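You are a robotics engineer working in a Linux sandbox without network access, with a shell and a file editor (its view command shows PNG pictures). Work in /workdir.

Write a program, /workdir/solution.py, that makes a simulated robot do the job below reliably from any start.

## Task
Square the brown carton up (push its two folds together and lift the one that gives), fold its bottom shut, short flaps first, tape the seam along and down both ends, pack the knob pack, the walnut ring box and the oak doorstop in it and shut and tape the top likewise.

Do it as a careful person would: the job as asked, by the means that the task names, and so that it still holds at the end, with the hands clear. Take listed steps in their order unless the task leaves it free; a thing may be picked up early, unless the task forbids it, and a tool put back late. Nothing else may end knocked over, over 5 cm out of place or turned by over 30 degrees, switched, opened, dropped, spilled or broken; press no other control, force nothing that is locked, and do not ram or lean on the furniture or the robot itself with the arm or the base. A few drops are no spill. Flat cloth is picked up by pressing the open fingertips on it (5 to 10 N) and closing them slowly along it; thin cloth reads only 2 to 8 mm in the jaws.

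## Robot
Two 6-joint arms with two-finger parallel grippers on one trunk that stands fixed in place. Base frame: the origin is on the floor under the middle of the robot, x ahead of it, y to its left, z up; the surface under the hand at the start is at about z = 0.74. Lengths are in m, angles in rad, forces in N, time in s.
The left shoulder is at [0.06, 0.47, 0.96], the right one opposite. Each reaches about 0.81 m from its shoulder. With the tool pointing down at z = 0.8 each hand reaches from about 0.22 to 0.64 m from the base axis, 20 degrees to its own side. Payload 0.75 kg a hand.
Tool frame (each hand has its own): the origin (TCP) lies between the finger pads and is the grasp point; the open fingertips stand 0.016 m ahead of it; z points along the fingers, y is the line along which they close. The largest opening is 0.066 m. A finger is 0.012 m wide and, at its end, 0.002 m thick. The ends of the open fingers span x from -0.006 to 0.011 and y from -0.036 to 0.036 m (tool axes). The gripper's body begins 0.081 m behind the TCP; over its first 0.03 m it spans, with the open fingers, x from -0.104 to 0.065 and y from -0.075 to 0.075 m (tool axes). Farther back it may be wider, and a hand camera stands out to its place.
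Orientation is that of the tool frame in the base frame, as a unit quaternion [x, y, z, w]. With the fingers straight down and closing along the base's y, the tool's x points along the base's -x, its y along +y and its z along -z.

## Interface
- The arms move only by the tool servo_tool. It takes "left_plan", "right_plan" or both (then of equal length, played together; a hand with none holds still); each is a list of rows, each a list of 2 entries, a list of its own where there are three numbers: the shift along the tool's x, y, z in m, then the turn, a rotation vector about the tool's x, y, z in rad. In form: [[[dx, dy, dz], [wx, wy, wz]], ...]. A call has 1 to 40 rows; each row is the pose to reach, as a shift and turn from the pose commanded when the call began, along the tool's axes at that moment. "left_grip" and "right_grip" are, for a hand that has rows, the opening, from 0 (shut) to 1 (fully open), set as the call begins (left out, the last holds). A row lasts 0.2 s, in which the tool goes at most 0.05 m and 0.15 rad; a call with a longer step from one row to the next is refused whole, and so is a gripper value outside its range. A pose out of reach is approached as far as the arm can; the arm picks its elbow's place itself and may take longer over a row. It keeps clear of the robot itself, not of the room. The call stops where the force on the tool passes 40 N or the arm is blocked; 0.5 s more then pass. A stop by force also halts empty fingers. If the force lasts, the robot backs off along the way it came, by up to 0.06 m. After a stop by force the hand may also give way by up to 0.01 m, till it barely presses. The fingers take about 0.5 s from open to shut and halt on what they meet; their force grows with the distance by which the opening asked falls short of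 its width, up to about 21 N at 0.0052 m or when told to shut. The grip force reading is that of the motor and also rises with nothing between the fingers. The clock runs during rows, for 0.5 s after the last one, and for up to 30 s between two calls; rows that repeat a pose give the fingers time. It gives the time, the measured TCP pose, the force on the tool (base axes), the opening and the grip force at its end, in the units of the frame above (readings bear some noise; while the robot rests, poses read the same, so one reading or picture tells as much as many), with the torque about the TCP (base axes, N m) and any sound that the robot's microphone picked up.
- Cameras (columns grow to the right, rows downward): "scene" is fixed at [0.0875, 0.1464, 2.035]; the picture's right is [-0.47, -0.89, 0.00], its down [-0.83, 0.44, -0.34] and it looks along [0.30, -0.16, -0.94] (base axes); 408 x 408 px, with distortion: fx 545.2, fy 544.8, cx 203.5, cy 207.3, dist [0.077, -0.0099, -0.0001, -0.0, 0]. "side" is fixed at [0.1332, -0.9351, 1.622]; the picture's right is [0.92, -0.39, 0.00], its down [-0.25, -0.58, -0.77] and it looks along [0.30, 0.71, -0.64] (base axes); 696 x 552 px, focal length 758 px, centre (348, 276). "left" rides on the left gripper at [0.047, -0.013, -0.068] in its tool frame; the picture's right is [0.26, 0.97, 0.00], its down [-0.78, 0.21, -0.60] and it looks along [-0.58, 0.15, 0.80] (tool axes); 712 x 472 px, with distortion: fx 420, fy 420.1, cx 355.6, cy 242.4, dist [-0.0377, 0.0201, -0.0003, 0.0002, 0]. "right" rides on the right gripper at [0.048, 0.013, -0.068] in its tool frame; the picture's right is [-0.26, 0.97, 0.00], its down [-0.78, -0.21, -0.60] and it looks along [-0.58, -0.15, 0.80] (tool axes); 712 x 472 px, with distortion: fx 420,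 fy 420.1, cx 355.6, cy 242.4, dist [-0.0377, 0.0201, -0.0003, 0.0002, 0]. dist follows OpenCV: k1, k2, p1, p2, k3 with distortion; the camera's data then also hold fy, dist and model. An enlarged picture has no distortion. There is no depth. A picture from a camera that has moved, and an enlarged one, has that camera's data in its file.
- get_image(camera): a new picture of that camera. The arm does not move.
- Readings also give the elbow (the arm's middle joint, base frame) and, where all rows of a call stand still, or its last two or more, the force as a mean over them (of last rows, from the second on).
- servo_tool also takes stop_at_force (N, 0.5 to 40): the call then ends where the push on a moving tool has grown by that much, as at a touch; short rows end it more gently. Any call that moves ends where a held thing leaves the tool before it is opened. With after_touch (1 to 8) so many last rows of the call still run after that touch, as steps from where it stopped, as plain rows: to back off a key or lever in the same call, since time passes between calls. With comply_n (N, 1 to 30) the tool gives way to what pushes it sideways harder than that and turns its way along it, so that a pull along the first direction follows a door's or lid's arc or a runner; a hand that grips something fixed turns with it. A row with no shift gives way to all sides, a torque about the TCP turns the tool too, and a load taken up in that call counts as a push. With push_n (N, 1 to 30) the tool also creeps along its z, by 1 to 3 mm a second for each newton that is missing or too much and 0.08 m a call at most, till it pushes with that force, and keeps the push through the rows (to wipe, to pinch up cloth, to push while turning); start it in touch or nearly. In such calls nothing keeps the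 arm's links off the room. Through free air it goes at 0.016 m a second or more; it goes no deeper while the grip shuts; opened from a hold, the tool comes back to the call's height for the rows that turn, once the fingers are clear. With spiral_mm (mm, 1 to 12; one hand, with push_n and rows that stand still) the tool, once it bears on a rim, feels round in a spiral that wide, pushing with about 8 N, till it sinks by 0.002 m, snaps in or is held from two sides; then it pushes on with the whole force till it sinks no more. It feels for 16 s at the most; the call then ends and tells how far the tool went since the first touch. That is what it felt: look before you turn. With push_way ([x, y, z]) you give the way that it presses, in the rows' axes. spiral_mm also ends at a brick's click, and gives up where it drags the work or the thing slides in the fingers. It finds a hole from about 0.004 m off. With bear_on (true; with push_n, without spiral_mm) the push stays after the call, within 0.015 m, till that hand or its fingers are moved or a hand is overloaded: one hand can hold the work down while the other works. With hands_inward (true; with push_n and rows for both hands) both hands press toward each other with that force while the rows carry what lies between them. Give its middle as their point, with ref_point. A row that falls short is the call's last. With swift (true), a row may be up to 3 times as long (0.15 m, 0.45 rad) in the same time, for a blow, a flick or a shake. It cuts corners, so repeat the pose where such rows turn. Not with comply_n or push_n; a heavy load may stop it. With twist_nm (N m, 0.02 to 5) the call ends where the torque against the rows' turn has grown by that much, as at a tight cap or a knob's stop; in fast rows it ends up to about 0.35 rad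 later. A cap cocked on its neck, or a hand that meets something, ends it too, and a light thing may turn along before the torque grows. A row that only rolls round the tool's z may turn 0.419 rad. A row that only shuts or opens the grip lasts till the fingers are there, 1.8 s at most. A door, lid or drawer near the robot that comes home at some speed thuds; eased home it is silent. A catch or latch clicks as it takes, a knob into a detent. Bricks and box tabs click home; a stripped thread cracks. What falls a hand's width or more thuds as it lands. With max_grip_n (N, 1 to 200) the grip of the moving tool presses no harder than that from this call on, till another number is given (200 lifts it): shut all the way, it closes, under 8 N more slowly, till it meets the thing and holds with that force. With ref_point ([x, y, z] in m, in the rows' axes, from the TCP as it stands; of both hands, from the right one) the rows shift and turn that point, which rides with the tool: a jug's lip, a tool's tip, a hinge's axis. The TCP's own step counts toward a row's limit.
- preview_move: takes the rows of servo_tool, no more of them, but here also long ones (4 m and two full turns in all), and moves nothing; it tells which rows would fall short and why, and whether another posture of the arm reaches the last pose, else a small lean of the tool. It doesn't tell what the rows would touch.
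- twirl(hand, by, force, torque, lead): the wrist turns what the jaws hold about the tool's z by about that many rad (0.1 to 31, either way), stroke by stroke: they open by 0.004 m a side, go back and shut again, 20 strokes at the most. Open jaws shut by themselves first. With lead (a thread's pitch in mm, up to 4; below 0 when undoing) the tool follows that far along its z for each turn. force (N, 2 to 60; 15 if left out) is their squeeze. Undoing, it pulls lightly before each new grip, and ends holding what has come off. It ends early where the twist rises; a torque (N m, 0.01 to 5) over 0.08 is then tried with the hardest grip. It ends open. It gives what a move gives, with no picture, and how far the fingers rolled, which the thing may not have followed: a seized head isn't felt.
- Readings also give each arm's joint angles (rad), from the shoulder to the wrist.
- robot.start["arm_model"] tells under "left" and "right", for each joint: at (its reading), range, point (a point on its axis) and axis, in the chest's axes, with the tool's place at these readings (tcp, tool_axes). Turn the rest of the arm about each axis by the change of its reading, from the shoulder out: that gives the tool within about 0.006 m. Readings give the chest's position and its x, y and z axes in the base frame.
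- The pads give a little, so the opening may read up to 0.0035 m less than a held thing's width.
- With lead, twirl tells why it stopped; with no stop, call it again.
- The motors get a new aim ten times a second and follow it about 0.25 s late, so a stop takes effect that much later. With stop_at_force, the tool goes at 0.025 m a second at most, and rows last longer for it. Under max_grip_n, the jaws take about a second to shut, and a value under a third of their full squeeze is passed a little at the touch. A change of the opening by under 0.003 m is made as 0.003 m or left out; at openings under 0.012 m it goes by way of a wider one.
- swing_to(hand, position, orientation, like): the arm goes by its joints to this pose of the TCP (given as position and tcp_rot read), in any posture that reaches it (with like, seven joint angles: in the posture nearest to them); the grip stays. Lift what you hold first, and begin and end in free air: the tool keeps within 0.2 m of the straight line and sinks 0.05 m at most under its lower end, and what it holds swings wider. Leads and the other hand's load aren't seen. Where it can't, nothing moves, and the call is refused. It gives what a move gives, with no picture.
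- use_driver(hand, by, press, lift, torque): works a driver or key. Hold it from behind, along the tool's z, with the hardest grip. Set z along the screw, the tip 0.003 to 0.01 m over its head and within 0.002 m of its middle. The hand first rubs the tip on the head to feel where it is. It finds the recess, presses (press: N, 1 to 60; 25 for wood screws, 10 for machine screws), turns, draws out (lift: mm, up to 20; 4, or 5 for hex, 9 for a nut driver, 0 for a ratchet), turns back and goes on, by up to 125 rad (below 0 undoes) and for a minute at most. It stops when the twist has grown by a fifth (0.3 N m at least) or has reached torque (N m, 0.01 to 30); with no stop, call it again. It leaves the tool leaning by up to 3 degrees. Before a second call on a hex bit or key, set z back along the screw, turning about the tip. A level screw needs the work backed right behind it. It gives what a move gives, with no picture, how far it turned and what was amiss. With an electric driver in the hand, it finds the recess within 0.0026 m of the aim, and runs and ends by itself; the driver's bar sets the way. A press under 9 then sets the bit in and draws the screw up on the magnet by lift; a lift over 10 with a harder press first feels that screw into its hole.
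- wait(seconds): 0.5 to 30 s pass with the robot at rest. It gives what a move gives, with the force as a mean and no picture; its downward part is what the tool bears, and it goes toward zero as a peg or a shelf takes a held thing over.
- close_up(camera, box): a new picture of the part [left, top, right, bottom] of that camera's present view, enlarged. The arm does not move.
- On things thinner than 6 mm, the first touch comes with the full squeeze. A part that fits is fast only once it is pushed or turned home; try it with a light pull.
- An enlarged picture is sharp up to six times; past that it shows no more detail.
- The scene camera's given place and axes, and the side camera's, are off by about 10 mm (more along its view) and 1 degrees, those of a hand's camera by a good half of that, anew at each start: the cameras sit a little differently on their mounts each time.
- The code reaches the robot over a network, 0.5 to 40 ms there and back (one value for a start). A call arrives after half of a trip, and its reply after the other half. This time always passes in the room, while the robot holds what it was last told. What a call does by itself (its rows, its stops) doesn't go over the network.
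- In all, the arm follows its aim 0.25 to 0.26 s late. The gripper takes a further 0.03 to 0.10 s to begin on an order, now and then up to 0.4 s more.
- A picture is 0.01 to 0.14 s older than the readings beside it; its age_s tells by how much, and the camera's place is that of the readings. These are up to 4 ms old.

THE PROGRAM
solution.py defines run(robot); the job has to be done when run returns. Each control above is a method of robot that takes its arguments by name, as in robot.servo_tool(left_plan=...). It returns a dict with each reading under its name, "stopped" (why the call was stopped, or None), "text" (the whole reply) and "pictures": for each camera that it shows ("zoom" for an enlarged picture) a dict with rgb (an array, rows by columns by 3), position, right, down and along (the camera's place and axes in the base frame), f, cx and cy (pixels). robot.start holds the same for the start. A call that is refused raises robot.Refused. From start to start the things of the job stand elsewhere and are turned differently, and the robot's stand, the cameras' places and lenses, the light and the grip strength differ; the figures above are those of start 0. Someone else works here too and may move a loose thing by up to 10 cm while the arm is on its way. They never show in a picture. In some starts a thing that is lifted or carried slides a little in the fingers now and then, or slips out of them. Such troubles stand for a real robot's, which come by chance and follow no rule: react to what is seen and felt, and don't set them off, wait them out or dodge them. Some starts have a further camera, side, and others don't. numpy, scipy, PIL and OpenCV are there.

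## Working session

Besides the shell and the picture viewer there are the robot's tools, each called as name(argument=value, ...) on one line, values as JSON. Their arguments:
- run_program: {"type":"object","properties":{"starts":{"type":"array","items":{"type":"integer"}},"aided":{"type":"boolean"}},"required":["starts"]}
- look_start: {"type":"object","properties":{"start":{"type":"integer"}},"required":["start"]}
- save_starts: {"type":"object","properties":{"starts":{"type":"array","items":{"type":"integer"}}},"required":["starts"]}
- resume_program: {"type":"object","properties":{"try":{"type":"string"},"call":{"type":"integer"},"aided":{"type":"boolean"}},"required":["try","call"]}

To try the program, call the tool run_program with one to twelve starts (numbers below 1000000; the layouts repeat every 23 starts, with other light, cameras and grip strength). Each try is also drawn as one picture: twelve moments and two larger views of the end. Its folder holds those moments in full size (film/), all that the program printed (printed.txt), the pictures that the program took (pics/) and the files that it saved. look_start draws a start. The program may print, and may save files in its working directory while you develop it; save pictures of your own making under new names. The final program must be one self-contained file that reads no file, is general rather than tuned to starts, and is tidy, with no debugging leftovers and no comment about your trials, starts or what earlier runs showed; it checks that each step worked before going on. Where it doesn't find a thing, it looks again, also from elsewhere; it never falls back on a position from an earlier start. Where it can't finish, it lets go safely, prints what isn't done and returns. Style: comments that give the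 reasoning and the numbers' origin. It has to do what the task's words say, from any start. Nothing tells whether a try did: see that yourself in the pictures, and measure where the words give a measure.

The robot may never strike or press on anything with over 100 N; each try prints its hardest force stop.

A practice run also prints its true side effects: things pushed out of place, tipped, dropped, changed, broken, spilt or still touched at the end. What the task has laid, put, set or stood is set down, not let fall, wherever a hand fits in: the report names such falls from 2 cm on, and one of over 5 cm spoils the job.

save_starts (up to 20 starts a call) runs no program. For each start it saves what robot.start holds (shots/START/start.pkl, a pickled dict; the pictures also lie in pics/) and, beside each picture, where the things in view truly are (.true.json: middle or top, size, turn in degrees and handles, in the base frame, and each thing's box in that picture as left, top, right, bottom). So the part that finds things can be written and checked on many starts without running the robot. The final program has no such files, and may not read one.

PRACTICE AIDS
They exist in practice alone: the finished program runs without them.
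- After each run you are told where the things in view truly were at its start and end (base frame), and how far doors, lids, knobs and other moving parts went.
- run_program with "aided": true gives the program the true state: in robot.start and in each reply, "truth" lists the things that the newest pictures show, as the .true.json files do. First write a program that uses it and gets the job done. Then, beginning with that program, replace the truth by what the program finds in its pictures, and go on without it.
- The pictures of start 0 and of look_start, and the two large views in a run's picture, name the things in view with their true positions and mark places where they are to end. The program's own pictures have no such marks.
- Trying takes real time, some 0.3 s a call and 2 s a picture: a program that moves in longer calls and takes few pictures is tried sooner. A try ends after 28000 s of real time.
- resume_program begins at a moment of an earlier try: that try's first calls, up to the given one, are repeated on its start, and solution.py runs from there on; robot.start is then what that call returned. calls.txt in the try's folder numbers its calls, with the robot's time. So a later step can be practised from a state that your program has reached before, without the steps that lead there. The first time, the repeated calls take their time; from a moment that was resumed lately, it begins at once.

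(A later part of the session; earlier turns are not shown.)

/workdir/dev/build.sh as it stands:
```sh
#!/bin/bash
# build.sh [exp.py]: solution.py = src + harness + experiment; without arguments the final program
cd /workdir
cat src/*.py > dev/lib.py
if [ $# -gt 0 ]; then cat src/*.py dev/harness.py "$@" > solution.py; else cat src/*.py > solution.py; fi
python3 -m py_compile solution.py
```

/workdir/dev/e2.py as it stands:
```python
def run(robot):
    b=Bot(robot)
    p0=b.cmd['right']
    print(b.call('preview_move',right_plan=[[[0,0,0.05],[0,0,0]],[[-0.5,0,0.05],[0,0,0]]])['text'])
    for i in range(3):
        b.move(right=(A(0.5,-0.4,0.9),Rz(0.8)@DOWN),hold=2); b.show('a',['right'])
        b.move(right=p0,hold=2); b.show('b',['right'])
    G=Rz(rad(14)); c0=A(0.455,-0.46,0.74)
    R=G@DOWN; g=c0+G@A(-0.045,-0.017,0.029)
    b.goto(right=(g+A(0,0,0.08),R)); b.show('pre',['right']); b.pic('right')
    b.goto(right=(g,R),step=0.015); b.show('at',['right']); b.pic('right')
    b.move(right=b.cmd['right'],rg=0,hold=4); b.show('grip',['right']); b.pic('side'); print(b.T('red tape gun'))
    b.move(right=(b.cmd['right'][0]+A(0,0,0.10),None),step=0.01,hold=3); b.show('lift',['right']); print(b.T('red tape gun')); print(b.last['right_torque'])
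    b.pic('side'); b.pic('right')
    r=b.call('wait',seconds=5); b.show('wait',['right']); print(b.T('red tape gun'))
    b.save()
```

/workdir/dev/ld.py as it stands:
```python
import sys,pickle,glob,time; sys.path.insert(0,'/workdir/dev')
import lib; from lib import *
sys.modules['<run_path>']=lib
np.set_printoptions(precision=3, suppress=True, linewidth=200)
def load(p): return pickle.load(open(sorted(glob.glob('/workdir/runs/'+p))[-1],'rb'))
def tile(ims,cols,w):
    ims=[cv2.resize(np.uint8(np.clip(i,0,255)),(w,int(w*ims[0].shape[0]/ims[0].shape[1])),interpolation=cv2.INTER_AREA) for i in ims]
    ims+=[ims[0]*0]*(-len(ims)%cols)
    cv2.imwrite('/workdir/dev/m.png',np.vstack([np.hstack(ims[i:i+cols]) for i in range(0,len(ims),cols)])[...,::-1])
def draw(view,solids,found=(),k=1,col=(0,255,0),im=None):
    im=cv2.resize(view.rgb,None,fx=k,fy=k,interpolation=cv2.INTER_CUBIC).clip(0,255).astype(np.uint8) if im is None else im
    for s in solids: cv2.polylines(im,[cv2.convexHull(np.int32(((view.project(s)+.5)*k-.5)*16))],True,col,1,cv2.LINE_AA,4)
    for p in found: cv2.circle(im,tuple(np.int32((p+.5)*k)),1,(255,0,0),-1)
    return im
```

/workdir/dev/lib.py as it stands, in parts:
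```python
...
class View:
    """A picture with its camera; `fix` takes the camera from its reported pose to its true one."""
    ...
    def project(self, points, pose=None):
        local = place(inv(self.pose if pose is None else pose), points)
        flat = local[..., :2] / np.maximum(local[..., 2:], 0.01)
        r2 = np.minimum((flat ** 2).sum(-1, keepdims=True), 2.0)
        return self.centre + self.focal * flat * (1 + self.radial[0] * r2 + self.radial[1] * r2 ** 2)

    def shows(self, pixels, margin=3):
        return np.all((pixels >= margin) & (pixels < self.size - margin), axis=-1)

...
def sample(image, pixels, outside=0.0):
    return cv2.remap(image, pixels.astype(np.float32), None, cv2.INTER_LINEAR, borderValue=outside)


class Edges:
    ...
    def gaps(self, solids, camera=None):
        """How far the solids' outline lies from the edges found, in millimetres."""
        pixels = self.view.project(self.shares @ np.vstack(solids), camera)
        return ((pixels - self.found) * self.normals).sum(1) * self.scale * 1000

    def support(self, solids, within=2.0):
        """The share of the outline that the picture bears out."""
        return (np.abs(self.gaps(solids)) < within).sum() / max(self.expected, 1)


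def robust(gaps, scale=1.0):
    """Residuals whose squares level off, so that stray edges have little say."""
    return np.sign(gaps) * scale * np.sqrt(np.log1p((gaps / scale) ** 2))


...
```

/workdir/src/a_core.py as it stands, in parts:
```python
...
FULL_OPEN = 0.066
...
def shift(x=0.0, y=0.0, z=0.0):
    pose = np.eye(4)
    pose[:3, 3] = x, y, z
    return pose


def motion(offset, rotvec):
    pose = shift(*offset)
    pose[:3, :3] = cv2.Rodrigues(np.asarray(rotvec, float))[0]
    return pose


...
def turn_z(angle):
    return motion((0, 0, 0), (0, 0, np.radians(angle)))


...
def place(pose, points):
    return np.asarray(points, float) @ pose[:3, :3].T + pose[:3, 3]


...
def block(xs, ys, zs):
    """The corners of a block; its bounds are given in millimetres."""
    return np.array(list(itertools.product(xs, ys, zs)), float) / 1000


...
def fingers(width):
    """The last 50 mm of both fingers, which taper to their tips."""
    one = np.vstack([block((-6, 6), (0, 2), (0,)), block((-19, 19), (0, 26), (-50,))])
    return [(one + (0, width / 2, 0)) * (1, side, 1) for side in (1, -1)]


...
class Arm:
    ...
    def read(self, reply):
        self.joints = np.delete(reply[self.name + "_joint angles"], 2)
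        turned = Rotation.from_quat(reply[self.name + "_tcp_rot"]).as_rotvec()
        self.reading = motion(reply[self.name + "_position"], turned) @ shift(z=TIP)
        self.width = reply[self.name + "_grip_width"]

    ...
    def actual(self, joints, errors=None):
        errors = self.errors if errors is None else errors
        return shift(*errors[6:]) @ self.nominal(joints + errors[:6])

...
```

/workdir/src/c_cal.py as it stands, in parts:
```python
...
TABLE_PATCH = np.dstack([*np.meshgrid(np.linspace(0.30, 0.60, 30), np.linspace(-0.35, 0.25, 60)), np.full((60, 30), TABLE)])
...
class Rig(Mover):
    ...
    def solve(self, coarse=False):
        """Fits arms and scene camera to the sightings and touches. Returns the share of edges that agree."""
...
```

View /workdir/dev/m.png

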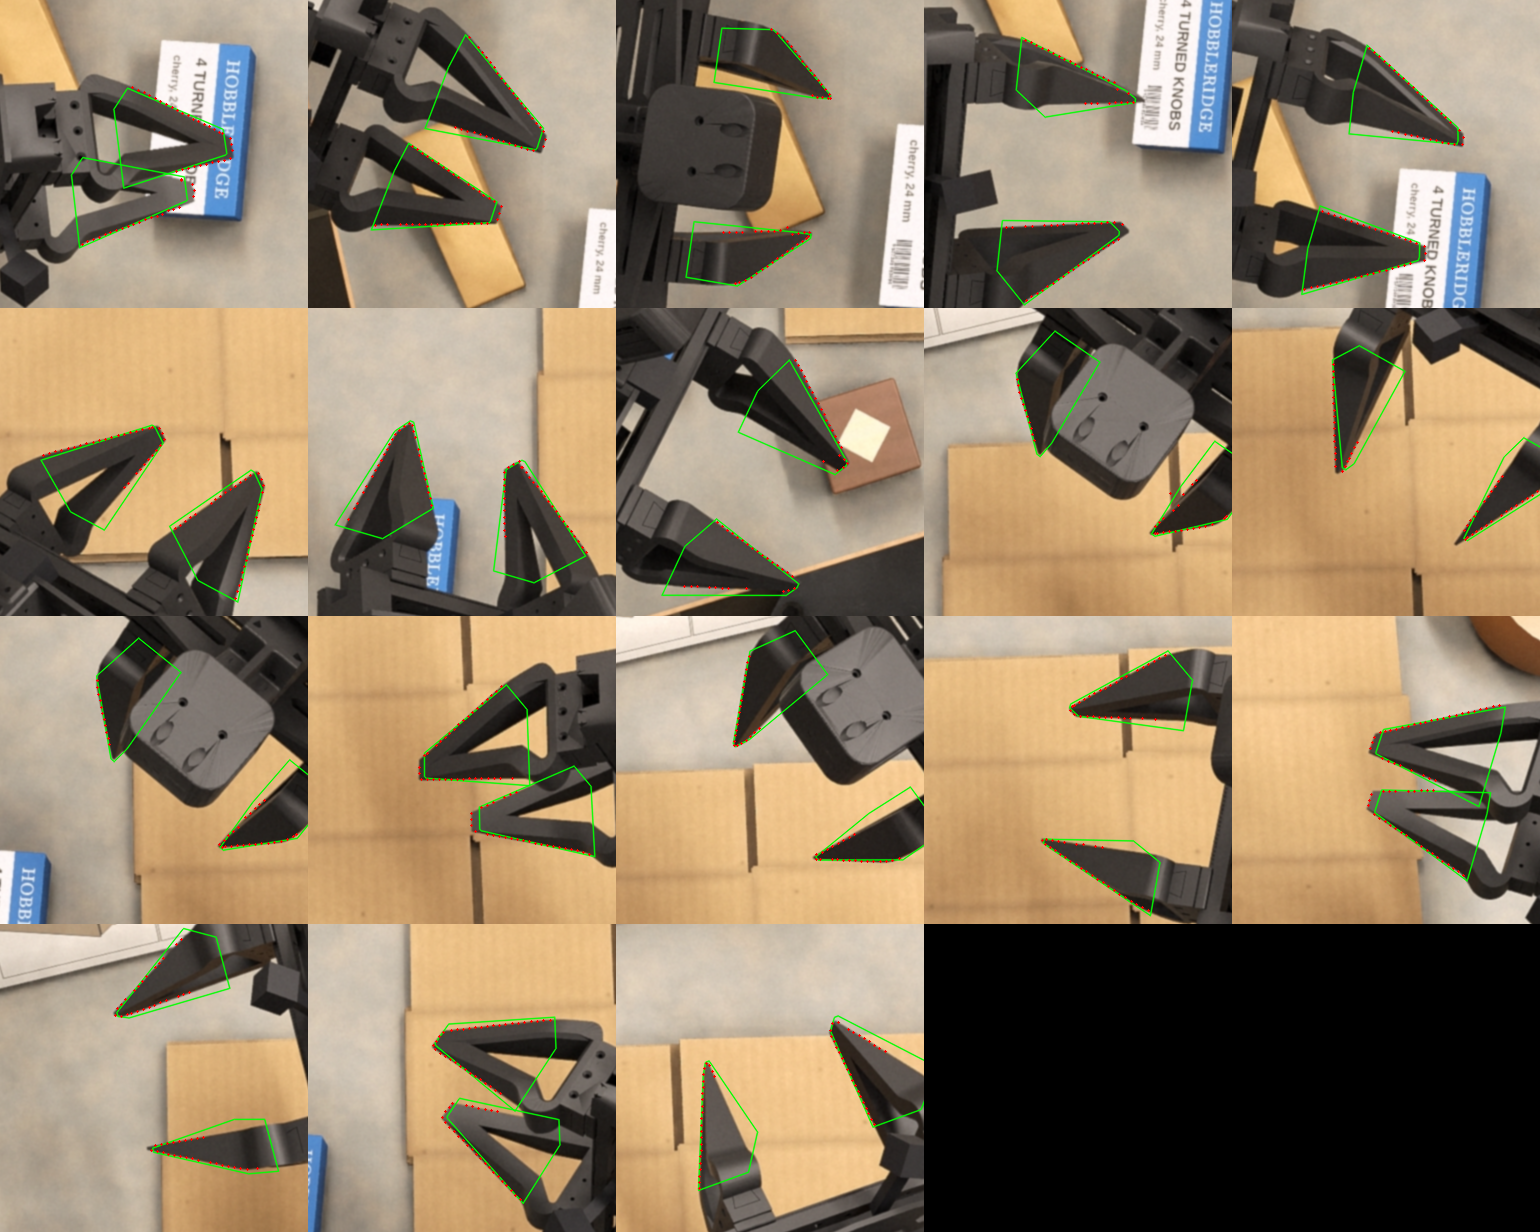

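```bash
cd /workdir; cat > /tmp/c2.py <<'E'
exec(open('/workdir/dev/ld.py').read())
G=[load(f'067_start{s}/rig.pkl') for s in (17,4,1)]
P=np.array([5.5,0,2,1.5, 19,0,8, 7,24, 0.])
def mk(P):
    a,y0,y1,zt,b,y2,y3,c,y4,dx=P
    def fingers(width):
        one=np.vstack([block((-a,a),(y0,y1),(zt,)),block((-b,b),(y2,y3),(-45,)),block((-c,c),(y4,),(-45,))])+(dx/1000,0,0)
        return [(one+(0,width/2,0))*(1,s,1) for s in(1,-1)]
    return fingers
def roots(tips): return [np.vstack([t[4:],t[4:]+0.4*(t[4:]-t[:4].mean(0))]) for t in tips]
lib.finger_roots=roots
for it in range(4):
    lib.fingers=mk(P)
    print([round(g.solve(it==0),2) for g in G])
    def res(x):
        f=mk(x[:10]); r=[]
        for k,g in enumerate(G):
            u=x[10+24*k:34+24*k]; eye=g.scene.reported[:3,3]; st=u[:6]*g.CAMERA_SPREAD; fix=shift(*eye)@motion(st[:3],st[3:])@shift(*-eye)
            for (arm,j,trim,v),e in zip(g.sightings,g.edges):
                i=g.arms.index(arm); pose=arm.actual(j,u[6+9*i:15+9*i]*g.ARM_SPREAD)@trim
                r.append(robust(e.gaps([place(pose,t) for t in f(FULL_OPEN)],fix@v.reported),0.8)/0.8)
            r.append(u)
        return np.concatenate(r)
    x=least_squares(res,np.r_[P,np.concatenate([g.unknowns for g in G])],max_nfev=8).x; P=x[:10]; print(P)
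    for k,g in enumerate(G): g.unknowns=x[10+24*k:34+24*k]
for g in G: print(g.unknowns)
g=G[1]; ims=[]
for (arm,j,trim,v),e in zip(g.sightings,g.edges):
    pose=arm.actual(j)@trim
    tips=[place(pose,f) for f in lib.fingers(FULL_OPEN)]
    print(round(e.support(tips,1.0),2),end='; ')
    ims.append(draw(v,tips,e.found)[50:-50,50:-50])
tile(ims[:10],5,308)
E
python3 /tmp/c2.py
```

```text
[np.float64(0.42), np.float64(0.42), np.float64(0.43)]
[ 4.964  0.242  1.609 -0.044 19.077  4.42  12.631 15.113 22.464  1.475]
[np.float64(0.7), np.float64(0.75), np.float64(0.71)]
[ 3.933 -0.025  1.371 -0.218 19.109  5.419 18.777 19.102 21.436  1.514]
[np.float64(0.76), np.float64(0.83), np.float64(0.83)]
[   3.652   -0.068    1.465   -0.198   19.213    5.431 1358.657   19.611   21.223    1.586]
[np.float64(0.36), np.float64(0.46), np.float64(0.45)]
[   3.698   -0.041  -63.722   -0.155   19.207    5.501 1361.372   20.446  -98.932    1.792]
[ 0.049  0.275 -0.231 -0.177  0.008  0.518  1.259 -0.454 -0.813 -1.204 -1.067  0.726 -1.755  0.224  0.057 -1.412 -1.524 -0.335  1.459  0.708  0.769  1.726 -0.388  0.082]
[ 0.731  0.158 -1.03   0.385  0.046 -0.099  0.642  0.072  0.79   0.235 -0.882 -0.098 -0.709  0.1    0.143 -0.011  0.449  0.563 -0.354  0.705  1.985  0.271 -0.195  0.475]
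[ 0.373 -1.842 -1.444  1.071  0.206 -0.937 -2.216 -0.107  0.249  2.437  0.572 -0.042  1.75   0.694  1.03   0.968 -0.126 -0.352 -1.578 -0.423 -0.071 -1.974  0.411 -0.164]
0.18; 0.48; 0.6; 0.6; 0.54; 0.42; 0.4; 0.46; 0.31; 0.54; 0.41; 0.22; 0.51; 0.6; 0.44; 0.63; 0.28; 0.58; 
```

View /workdir/dev/m.png

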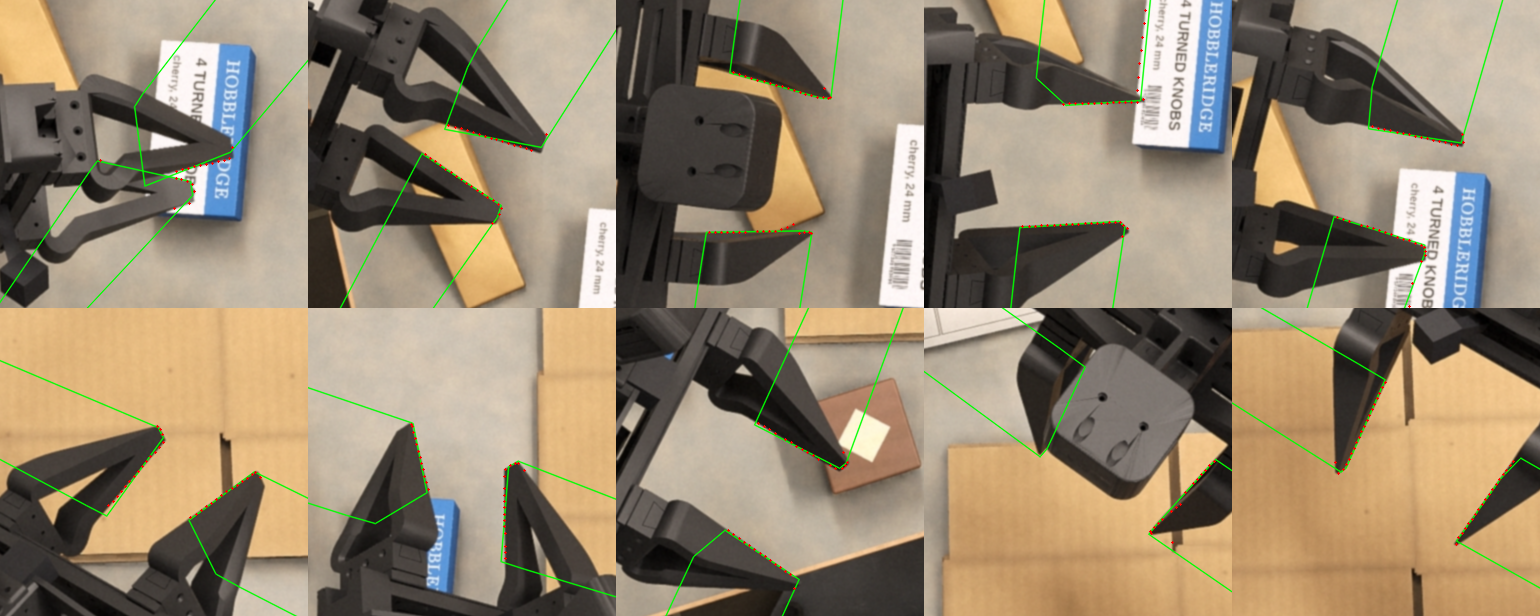

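```bash
cd /workdir; python3 - <<'E'
s=open('/tmp/c2.py').read()
s=s.replace("P=np.array([5.5,0,2,1.5, 19,0,8, 7,24, 0.])","P=np.array([-2.1,5.3,0,1.4,-0.2, -17.6,20.8,5.4,21.3, 0.])")
s=s.replace("a,y0,y1,zt,b,y2,y3,c,y4,dx=P","a,a2,y0,y1,zt,b,b2,y2,y3,dx=P")
s=s.replace("one=np.vstack([block((-a,a),(y0,y1),(zt,)),block((-b,b),(y2,y3),(-45,)),block((-c,c),(y4,),(-45,))])+(dx/1000,0,0)","one=np.vstack([block((a,a2),(y0,y1),(zt,)),block((b,b2),(y2,y3),(-45,))])")
s=s.replace("return np.concatenate(r)","return np.concatenate(r+[x[9:10]])").replace("range(4)","range(3)")
open('/tmp/c2.py','w').write(s)
E
python3 /tmp/c2.py
```

```text
[np.float64(0.76), np.float64(0.81), np.float64(0.82)]
[ -1.455   8.55    0.188   1.318  -0.16  -18.348  17.134   5.095  21.531  -0.   ]
[np.float64(0.97), np.float64(0.96), np.float64(0.97)]
[ -1.434   8.467   0.179   1.28   -0.097 -18.35   17.217   5.093  21.541  -0.   ]
[np.float64(0.97), np.float64(0.95), np.float64(0.97)]
[ -1.439   8.462   0.179   1.273  -0.089 -18.347  17.219   5.095  21.543   0.   ]
[-0.716  0.524 -0.364 -0.33  -0.493  0.507  1.132 -0.425 -1.267 -1.164 -1.067  0.546 -1.688  0.053  0.177 -1.438 -1.509 -0.205  1.48   0.7    0.434  2.118 -0.367  0.041]
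[ 1.054  0.111 -1.112  0.429  0.226 -0.146  0.438  0.182  0.633  0.282 -0.899 -0.142 -0.841 -0.004  0.377 -0.234  0.403  0.494 -0.337  0.696  1.926  0.209 -0.063  0.29 ]
[ 0.129 -2.125 -1.344  1.312 -0.07  -1.081 -2.249 -0.219 -0.403  2.524  0.555 -0.098  1.704  0.832  1.156  0.887 -0.643 -0.314 -1.603 -0.415  0.049 -1.782  0.444 -0.35 ]
0.98; 0.99; 0.9; 0.91; 1.0; 0.97; 0.98; 0.84; 0.89; 0.96; 0.94; 0.95; 1.0; 0.98; 1.0; 0.93; 0.97; 0.99; 
```

View /workdir/dev/m.png

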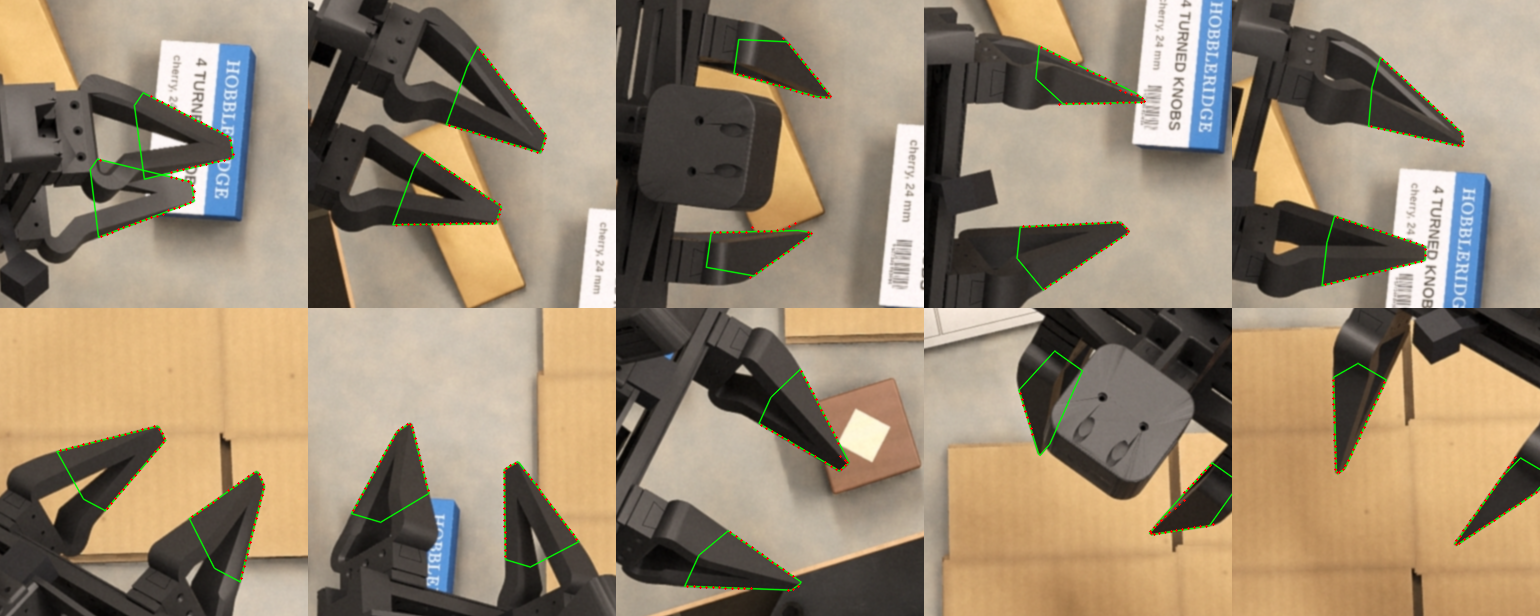

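```bash
cd /workdir; python3 - <<'E'
s=open('src/a_core.py').read()
s=s.replace('''    """The last 50 mm of both fingers, which taper to their tips."""
    one = np.vstack([block((-6, 6), (0, 2), (0,)), block((-19, 19), (0, 26), (-50,))])''','''    """The last 45 mm of both fingers, which taper to their tips, as measured in pictures."""
    one = np.vstack([block((-1.4, 8.5), (0.2, 1.3), (0,)), block((-18.3, 17.2), (5.1, 21.5), (-45,))])''')
open('src/a_core.py','w').write(s)
E
dev/build.sh; cat > /tmp/c3.py <<'E'
exec(open('/workdir/dev/ld.py').read())
import json
ims=[]
for s in range(23):
    st=pickle.load(open(f'/workdir/shots/{s}/start.pkl','rb')); v=View(st['pictures']['scene'],np.eye(4))
    xs,ys=np.meshgrid(np.arange(0.72,0.18,-0.003),np.arange(0.32,-0.66,-0.003),indexing='ij')
    ims.append(sample(v.rgb,v.project(np.dstack([xs,ys,xs*0+0.75]))))
tile(ims,5,326)
E
python3 /tmp/c3.py
```

```text
(no output)
```

View /workdir/dev/m.png

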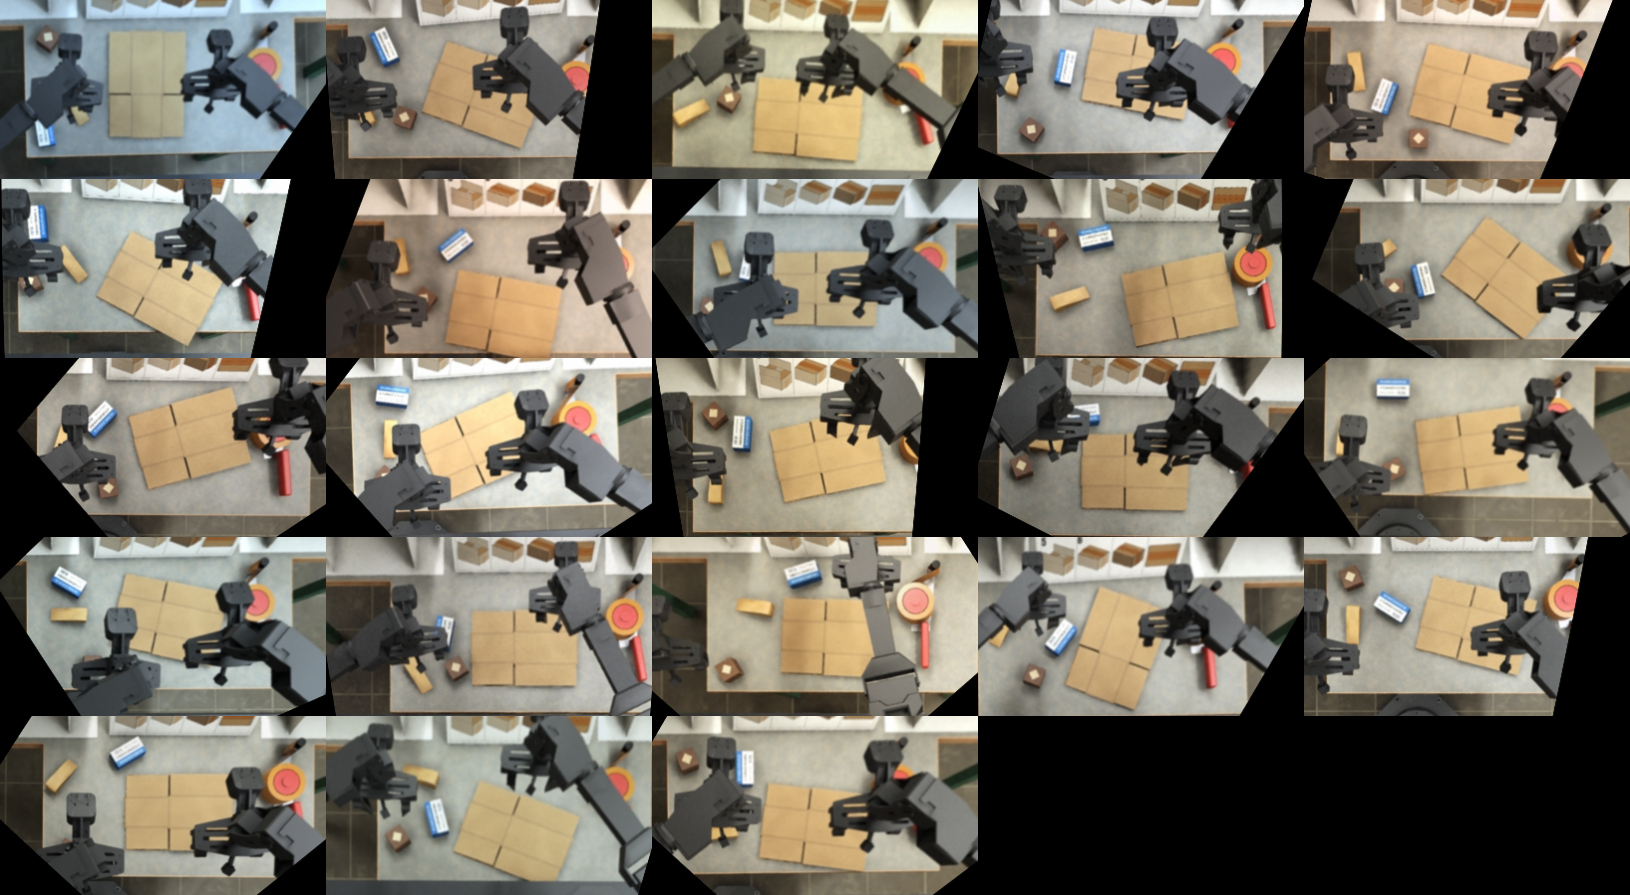

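```bash
cd /workdir; cat > /tmp/c4.py <<'E'
exec(open('/workdir/dev/ld.py').read())
def ground(v):
    px=v.project(TABLE_PATCH); c=np.log(sample(v.rgb,px)[v.shows(px)]+8)
    c=c[c[:,1]>np.percentile(c[:,1],85)-0.5]; w=c[:,0]-c[:,2]
    return np.median(c[np.abs(w-np.percentile(w,25))<0.06],axis=0)
ims=[]
for s in (17,4,1):
    g=load(f'067_start{s}/rig.pkl'); g.solve(True); v=g.z; v.pose=g.scene_fix@v.reported; g.full.pose=g.scene.pose
    gr=ground(g.full); print(np.exp(gr),np.exp(ground(v)))
    L=np.log(v.rgb+8)-gr; light=L[...,1]; warm=L[...,0]-L[...,2]; red=L[...,0]-L[...,1]
    ims+=[v.rgb]+[np.dstack([f]*3) for f in (160+light*150,100+warm*150,100+red*400)]
    for n,t in g.truth.items():
        if n in('brown carton','knob pack','walnut ring box','oak doorstop'):
            p=v.project(place(shift(*t['centre'])@turn_z(t['yaw']),[[0.018,0.0,0.015],[0,0.02,0.015],[0,-0.02,0.015]]))
            print(n,[sample(f,p[None])[0].round(2) for f in(light,warm,red)])
tile(ims,4,400)
E
python3 /tmp/c4.py
```

```text
[188.615 181.05  157.582] [197.088 189.811 166.37 ]
brown carton [array([-0.01,  0.05, -0.01], dtype=float32), array([0.41, 0.38, 0.41], dtype=float32), array([0.15, 0.14, 0.15], dtype=float32)]
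knob pack [array([ 0.06, -1.  ,  0.31], dtype=float32), array([-0.65, -1.02, -0.14], dtype=float32), array([-0.32, -0.49, -0.02], dtype=float32)]
walnut ring box [array([-0.41, -1.05,  0.29], dtype=float32), array([0.42, 0.59, 0.06], dtype=float32), array([0.27, 0.33, 0.01], dtype=float32)]
oak doorstop [array([ 0.15,  0.07, -0.55], dtype=float32), array([0.42, 0.51, 0.12], dtype=float32), array([0.13, 0.16, 0.06], dtype=float32)]
[183.878 170.197 151.664] [207.547 194.443 175.637]
brown carton [array([0.15, 0.15, 0.15], dtype=float32), array([0.35, 0.36, 0.36], dtype=float32), array([0.12, 0.12, 0.12], dtype=float32)]
knob pack [array([0.19, 0.12, 0.36], dtype=float32), array([-0.12, -0.64, -0.14], dtype=float32), array([-0.04, -0.31, -0.05], dtype=float32)]
walnut ring box [array([-0.19, -0.21, -0.19], dtype=float32), array([0.28, 0.32, 0.26], dtype=float32), array([0.19, 0.21, 0.15], dtype=float32)]
oak doorstop [array([ 0.19, -0.36,  0.23], dtype=float32), array([0.43, 0.02, 0.37], dtype=float32), array([0.12, 0.01, 0.12], dtype=float32)]
[153.966 149.462 139.982] [173.093 168.665 157.489]
brown carton [array([0.07, 0.1 , 0.09], dtype=float32), array([0.42, 0.42, 0.42], dtype=float32), array([0.17, 0.17, 0.16], dtype=float32)]
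knob pack [array([ 0.5 , -0.49,  0.32], dtype=float32), array([-0.15, -0.65, -0.06], dtype=float32), array([-0.06, -0.3 , -0.02], dtype=float32)]
walnut ring box [array([-0.36, -0.31,  0.2 ], dtype=float32), array([0.4 , 0.36, 0.21], dtype=float32), array([0.25, 0.23, 0.09], dtype=float32)]
oak doorstop [array([0.19, 0.07, 0.  ], dtype=float32), array([0.51, 0.58, 0.  ], dtype=float32), array([0.15, 0.2 , 0.  ], dtype=float32)]
```

View /workdir/dev/m.png

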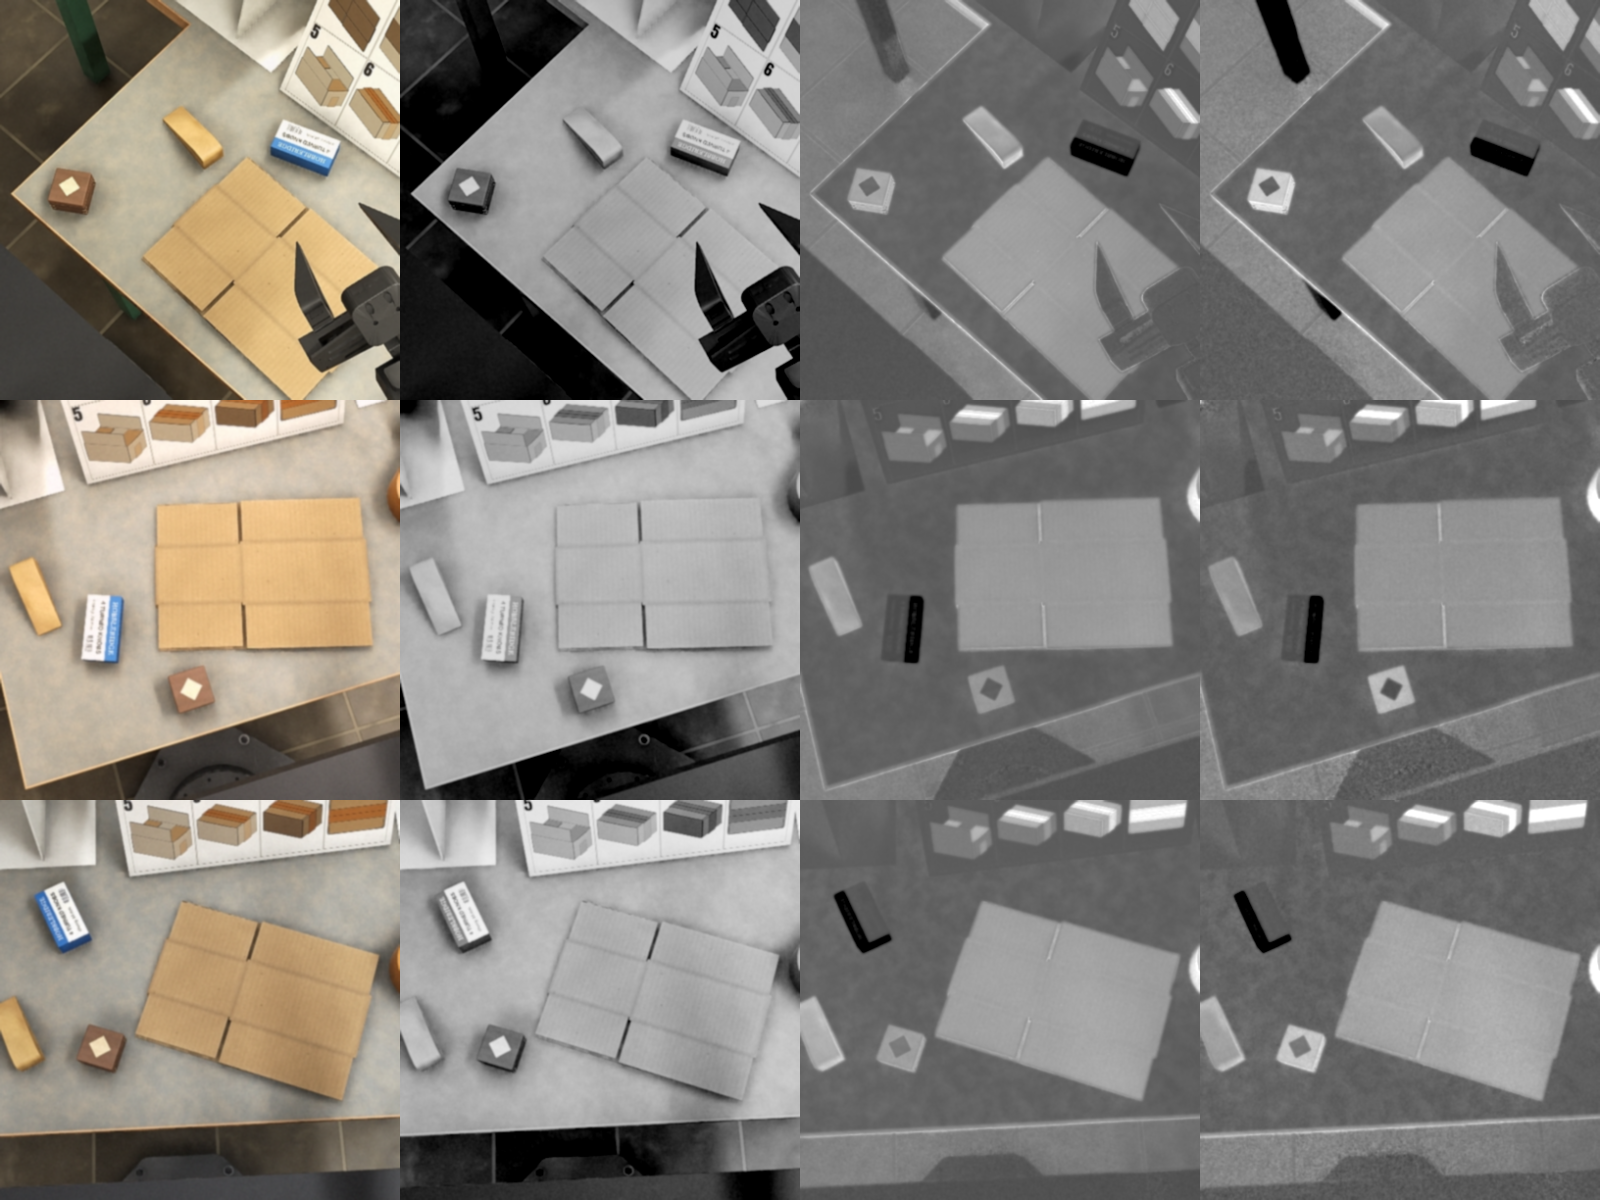

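```bash
cd /workdir; cat dev/base.py; ls runs/053_start13 runs/060_start13; tail -5 runs/053_start13/calls.txt | cut -c1-200; cat dev/e45.py
```

```text
import numpy as np, cv2, pickle, json
from scipy.spatial.transform import Rotation as Rot
np.set_printoptions(precision=4, suppress=True, linewidth=200)
START=0
A=lambda *a: np.array(a,float)
def unit(v): v=np.asarray(v,float); return v/np.linalg.norm(v)
def rv(v): return Rot.from_rotvec(v).as_matrix()
def lg(R): return Rot.from_matrix(R).as_rotvec()
def Rz(a): return rv([0,0,a])
rad=np.radians; deg=np.degrees
def frame(z,y):
    z=unit(z); y=np.asarray(y,float); y=unit(y-z*(y@z)); return np.column_stack([np.cross(y,z),y,z])
DOWN=frame([0,0,-1],[0,1,0])
class Bot:
    def __init__(s,robot,res=None):
        s.r=robot; s.cams=pickle.load(open(f"/workdir/shots/{START}/start.pkl","rb"))["pictures"]; s.last=robot.start; s.n=0; s.log=[]
        s.cmd={h:s.pose(h) for h in('left','right')}
        s.cmds={}
        if res:
            d=pickle.load(open(f'/workdir/runs/{res[0]}/log.pkl','rb')); s.n=res[1]
            if len(d)>2: s.cmds={k:v for k,v in d[2].items() if k<=s.n}; s.cmd=dict(s.cmds[max(s.cmds)])
            else: s.cmd=d[1]; s.cmds[s.n]=dict(s.cmd)
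    def pose(s,h): return np.array(s.last[h+'_position'],float),Rot.from_quat(s.last[h+'_tcp_rot']).as_matrix()
    def call(s,name,**k):
        r=getattr(s.r,name)(**k); s.n+=1
        if 'left_position' in r: s.last=r
        s.log.append((name,k,{a:b for a,b in r.items() if a!='pictures'},{c:{a:b for a,b in p.items() if a!='rgb'} for c,p in r.get('pictures',{}).items()}))
        return r
    def pic(s,c): return s.call('get_image',camera=c)
    def zoom(s,c,box): return s.call('close_up',camera=c,box=[int(b) for b in box])
    def move(s,left=None,right=None,lg_=None,rg=None,step=0.03,turn=0.12,hold=0,**k):
        W={h:(w if isinstance(w,list) else [w]) for h,w in(('left',left),('right',right)) if w is not None}
        n=max(len(w) for w in W.values()); P={h:[] for h in W}; cur=dict(s.cmd)
        for i in range(n):
            T={h:w[min(i,len(w)-1)] for h,w in W.items()}
            T={h:(np.asarray(t[0],float),cur[h][1] if t[1] is None else t[1]) for h,t in T.items()}
            m=max(1,*[int(np.ceil(max(np.linalg.norm(T[h][0]-cur[h][0])/step,np.linalg.norm(lg(cur[h][1].T@T[h][1]))/turn)-1e-6)) for h in W])
            for h in W:
                (p,R),(q,Q)=cur[h],T[h]; w=lg(R.T@Q)
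                P[h]+=[(p+(q-p)*j/m,R@rv(w*j/m)) for j in range(1,m+1)]; cur[h]=T[h]
        for h in W: P[h]+=[P[h][-1]]*hold
        N=len(next(iter(P.values())))
        for a in range(0,N,40):
            kw=dict(k)
            for h in W:
                p,R=s.cmd[h]
                kw[h+'_plan']=[[list(map(float,R.T@(q-p))),list(map(float,lg(R.T@Q)))] for q,Q in P[h][a:a+40]]
            if lg_ is not None: kw['left_grip']=lg_
            if rg is not None: kw['right_grip']=rg
            r=s.call('servo_tool',**kw)
            for h in W: s.cmd[h]=P[h][min(a+40,N)-1]
            for key in r:
                if 'out of reach' in key: print('  REACH',key[:5],str(r[key])[:150]); s.cmd[key.split()[0]]=s.pose(key.split()[0])
            if r['stopped']:
                print('  STOP',r['stopped'])
                for h in s.cmd: s.cmd[h]=s.pose(h)
                s.cmds[s.n]=dict(s.cmd); break
            s.cmds[s.n]=dict(s.cmd)
        return r
    def show(s,tag='',hands=('left','right')):
        for h in hands:
            p,R=s.pose(h); q,Q=s.cmd[h]
            print(f"{s.n} {tag} {h[0]} p{np.round(p,3)} e{np.round((p-q)*1e3,0)} r{np.round(deg(lg(R@Q.T)),1)} F{s.last[h+'_wrist_force']} w{s.last[h+'_grip_width']}")
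    def save(s): pickle.dump((s.log,s.cmd,s.cmds),open('log.pkl','wb'))
    def goto(s,left=None,right=None,tol=0.002,it=3,**k):
        T={h:t for h,t in(('left',left),('right',right)) if t is not None}
        r=s.move(left=left,right=right,hold=1,**k)
        for i in range(it):
            W={}
            for h,(q,Q) in T.items():
                p,R=s.pose(h); e=q-p; w=lg(Q@R.T)
                if np.linalg.norm(e)>tol or np.linalg.norm(w)>0.015: W[h]=(s.cmd[h][0]+e,rv(w)@s.cmd[h][1])
            if not W or r['stopped']: break
            r=s.move(**W,hold=1)
        return r
    def T(s,name):
        for t in s.last.get('truth',[]):
            if t['name']==name: return t
    def gun(s,tag=''):
        t=s.T('red tape gun')
        if t: print('   gun',tag,t['centre'],t['handles'][0],'yaw',t['yaw'],'tilt',t['tilt'],t['foot_top_z'],'tq',s.last['right_torque'],'w',s.last['right_grip_width'])
    def zoomat(s,cam,P,size):
        c=s.cams[cam]; Q=np.asarray(P)-c['position']; d=Q@c['along']
        u=c['cx']+c['f']*(Q@c['right'])/d; v=c['cy']+c['f']*(Q@c['down'])/d; H,W=c['rgb'].shape[:2]; r=c['f']*size/d/2
        rx=r*W/H
        u=np.clip(u,rx,W-rx); v=np.clip(v,r,H-r)
        return s.zoom(cam,[u-rx,v-r,u+rx,v+r])
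    def car(s,tag=''):
        T={t['name'].replace('brown carton','').strip():t for t in s.last.get('truth',[]) if 'brown carton' in t['name']}
        c=T.get(''); w=T.get('left wall') or {}
        print('   car',tag,c and (c['centre'],c['yaw'],c['tilt']),'wall',w.get('now'),' '.join(''.join(x[0] for x in n.split()[:2])+f"={t['now']:.0f}" for n,t in sorted(T.items(),key=lambda a:a[0].split()[1:]+[a[0]]) if 'flap' in n))
runs/053_start13:
calls.txt
film
film.png
log.pkl
pics
printed.txt
solution.py

runs/060_start13:
calls.txt
film
film.png
log.pkl
pics
printed.txt
solution.py
171 303.5 s servo_tool
172 306.7 s servo_tool
173 308.7 s servo_tool
174 308.7 s get_image
175 308.8 s close_up
START=13
def run(robot):
    b=Bot(robot,('053_start13',154)); b.pic('side')
    r=ipick(b,'walnut ring box'); iplace(b,'walnut ring box',r,(0.52,0.23),0)
    r=ipick(b,'oak doorstop',0.033); iplace(b,'oak doorstop',r,(0.53,0.13),0)
    b.move(left=(A(0.35,0.25,1.0),DOWN)); b.pic('scene')
    C,yaw=box(b); repose2(b,C,yaw,A(0.37,-0.02,0),-np.pi/2,0.878); b.pic('scene')
    C=A(0.37,-0.02,0.83); C=A(*centre(b)[0]); print(C)
    H=lambda z,th,d: rollhands(A(C[0],C[1],z),0,th,d+0.03)
    jmove(b,**H(0.95,90,0.11),like=NEG,lg_=0.35,rg=0.35); print(joints(b.last,'left'),joints(b.last,'right'))
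    T=Trk(b); T.go(H(0.85,90,0.09),gain=0.8); T.settle(H(0.828,90,0.082),1); b.show(); b.pic('side')
    T.go(H(0.828,90,0.054),step=0.006); b.show(); b.car('sq')
    for h in SH: T.bias[h][2]=0.006
    def path(a):
        c,s=np.cos(rad(a)),np.sin(rad(a))
        return H(max(0.832,0.752+0.069*abs(s)+max(0.088*c,-0.074*c)),90-a,0.054)
    T.go(path(0),step=0.01); b.car()
    for k in range(4):
        r=T.go([path(a) for a in np.linspace(45*k,45*k+45,10)[1:]],step=0.015,turn=0.1); b.car(k)
        if r['stopped']: b.save(); return
    T.go(H(0.815,-90,0.054),step=0.005); b.car(); b.show()
    T.go(H(0.82,-90,0.1),step=0.008); b.car()
    T.go(H(0.98,-90,0.14)); b.pic('side'); b.car()
    b.save()
```

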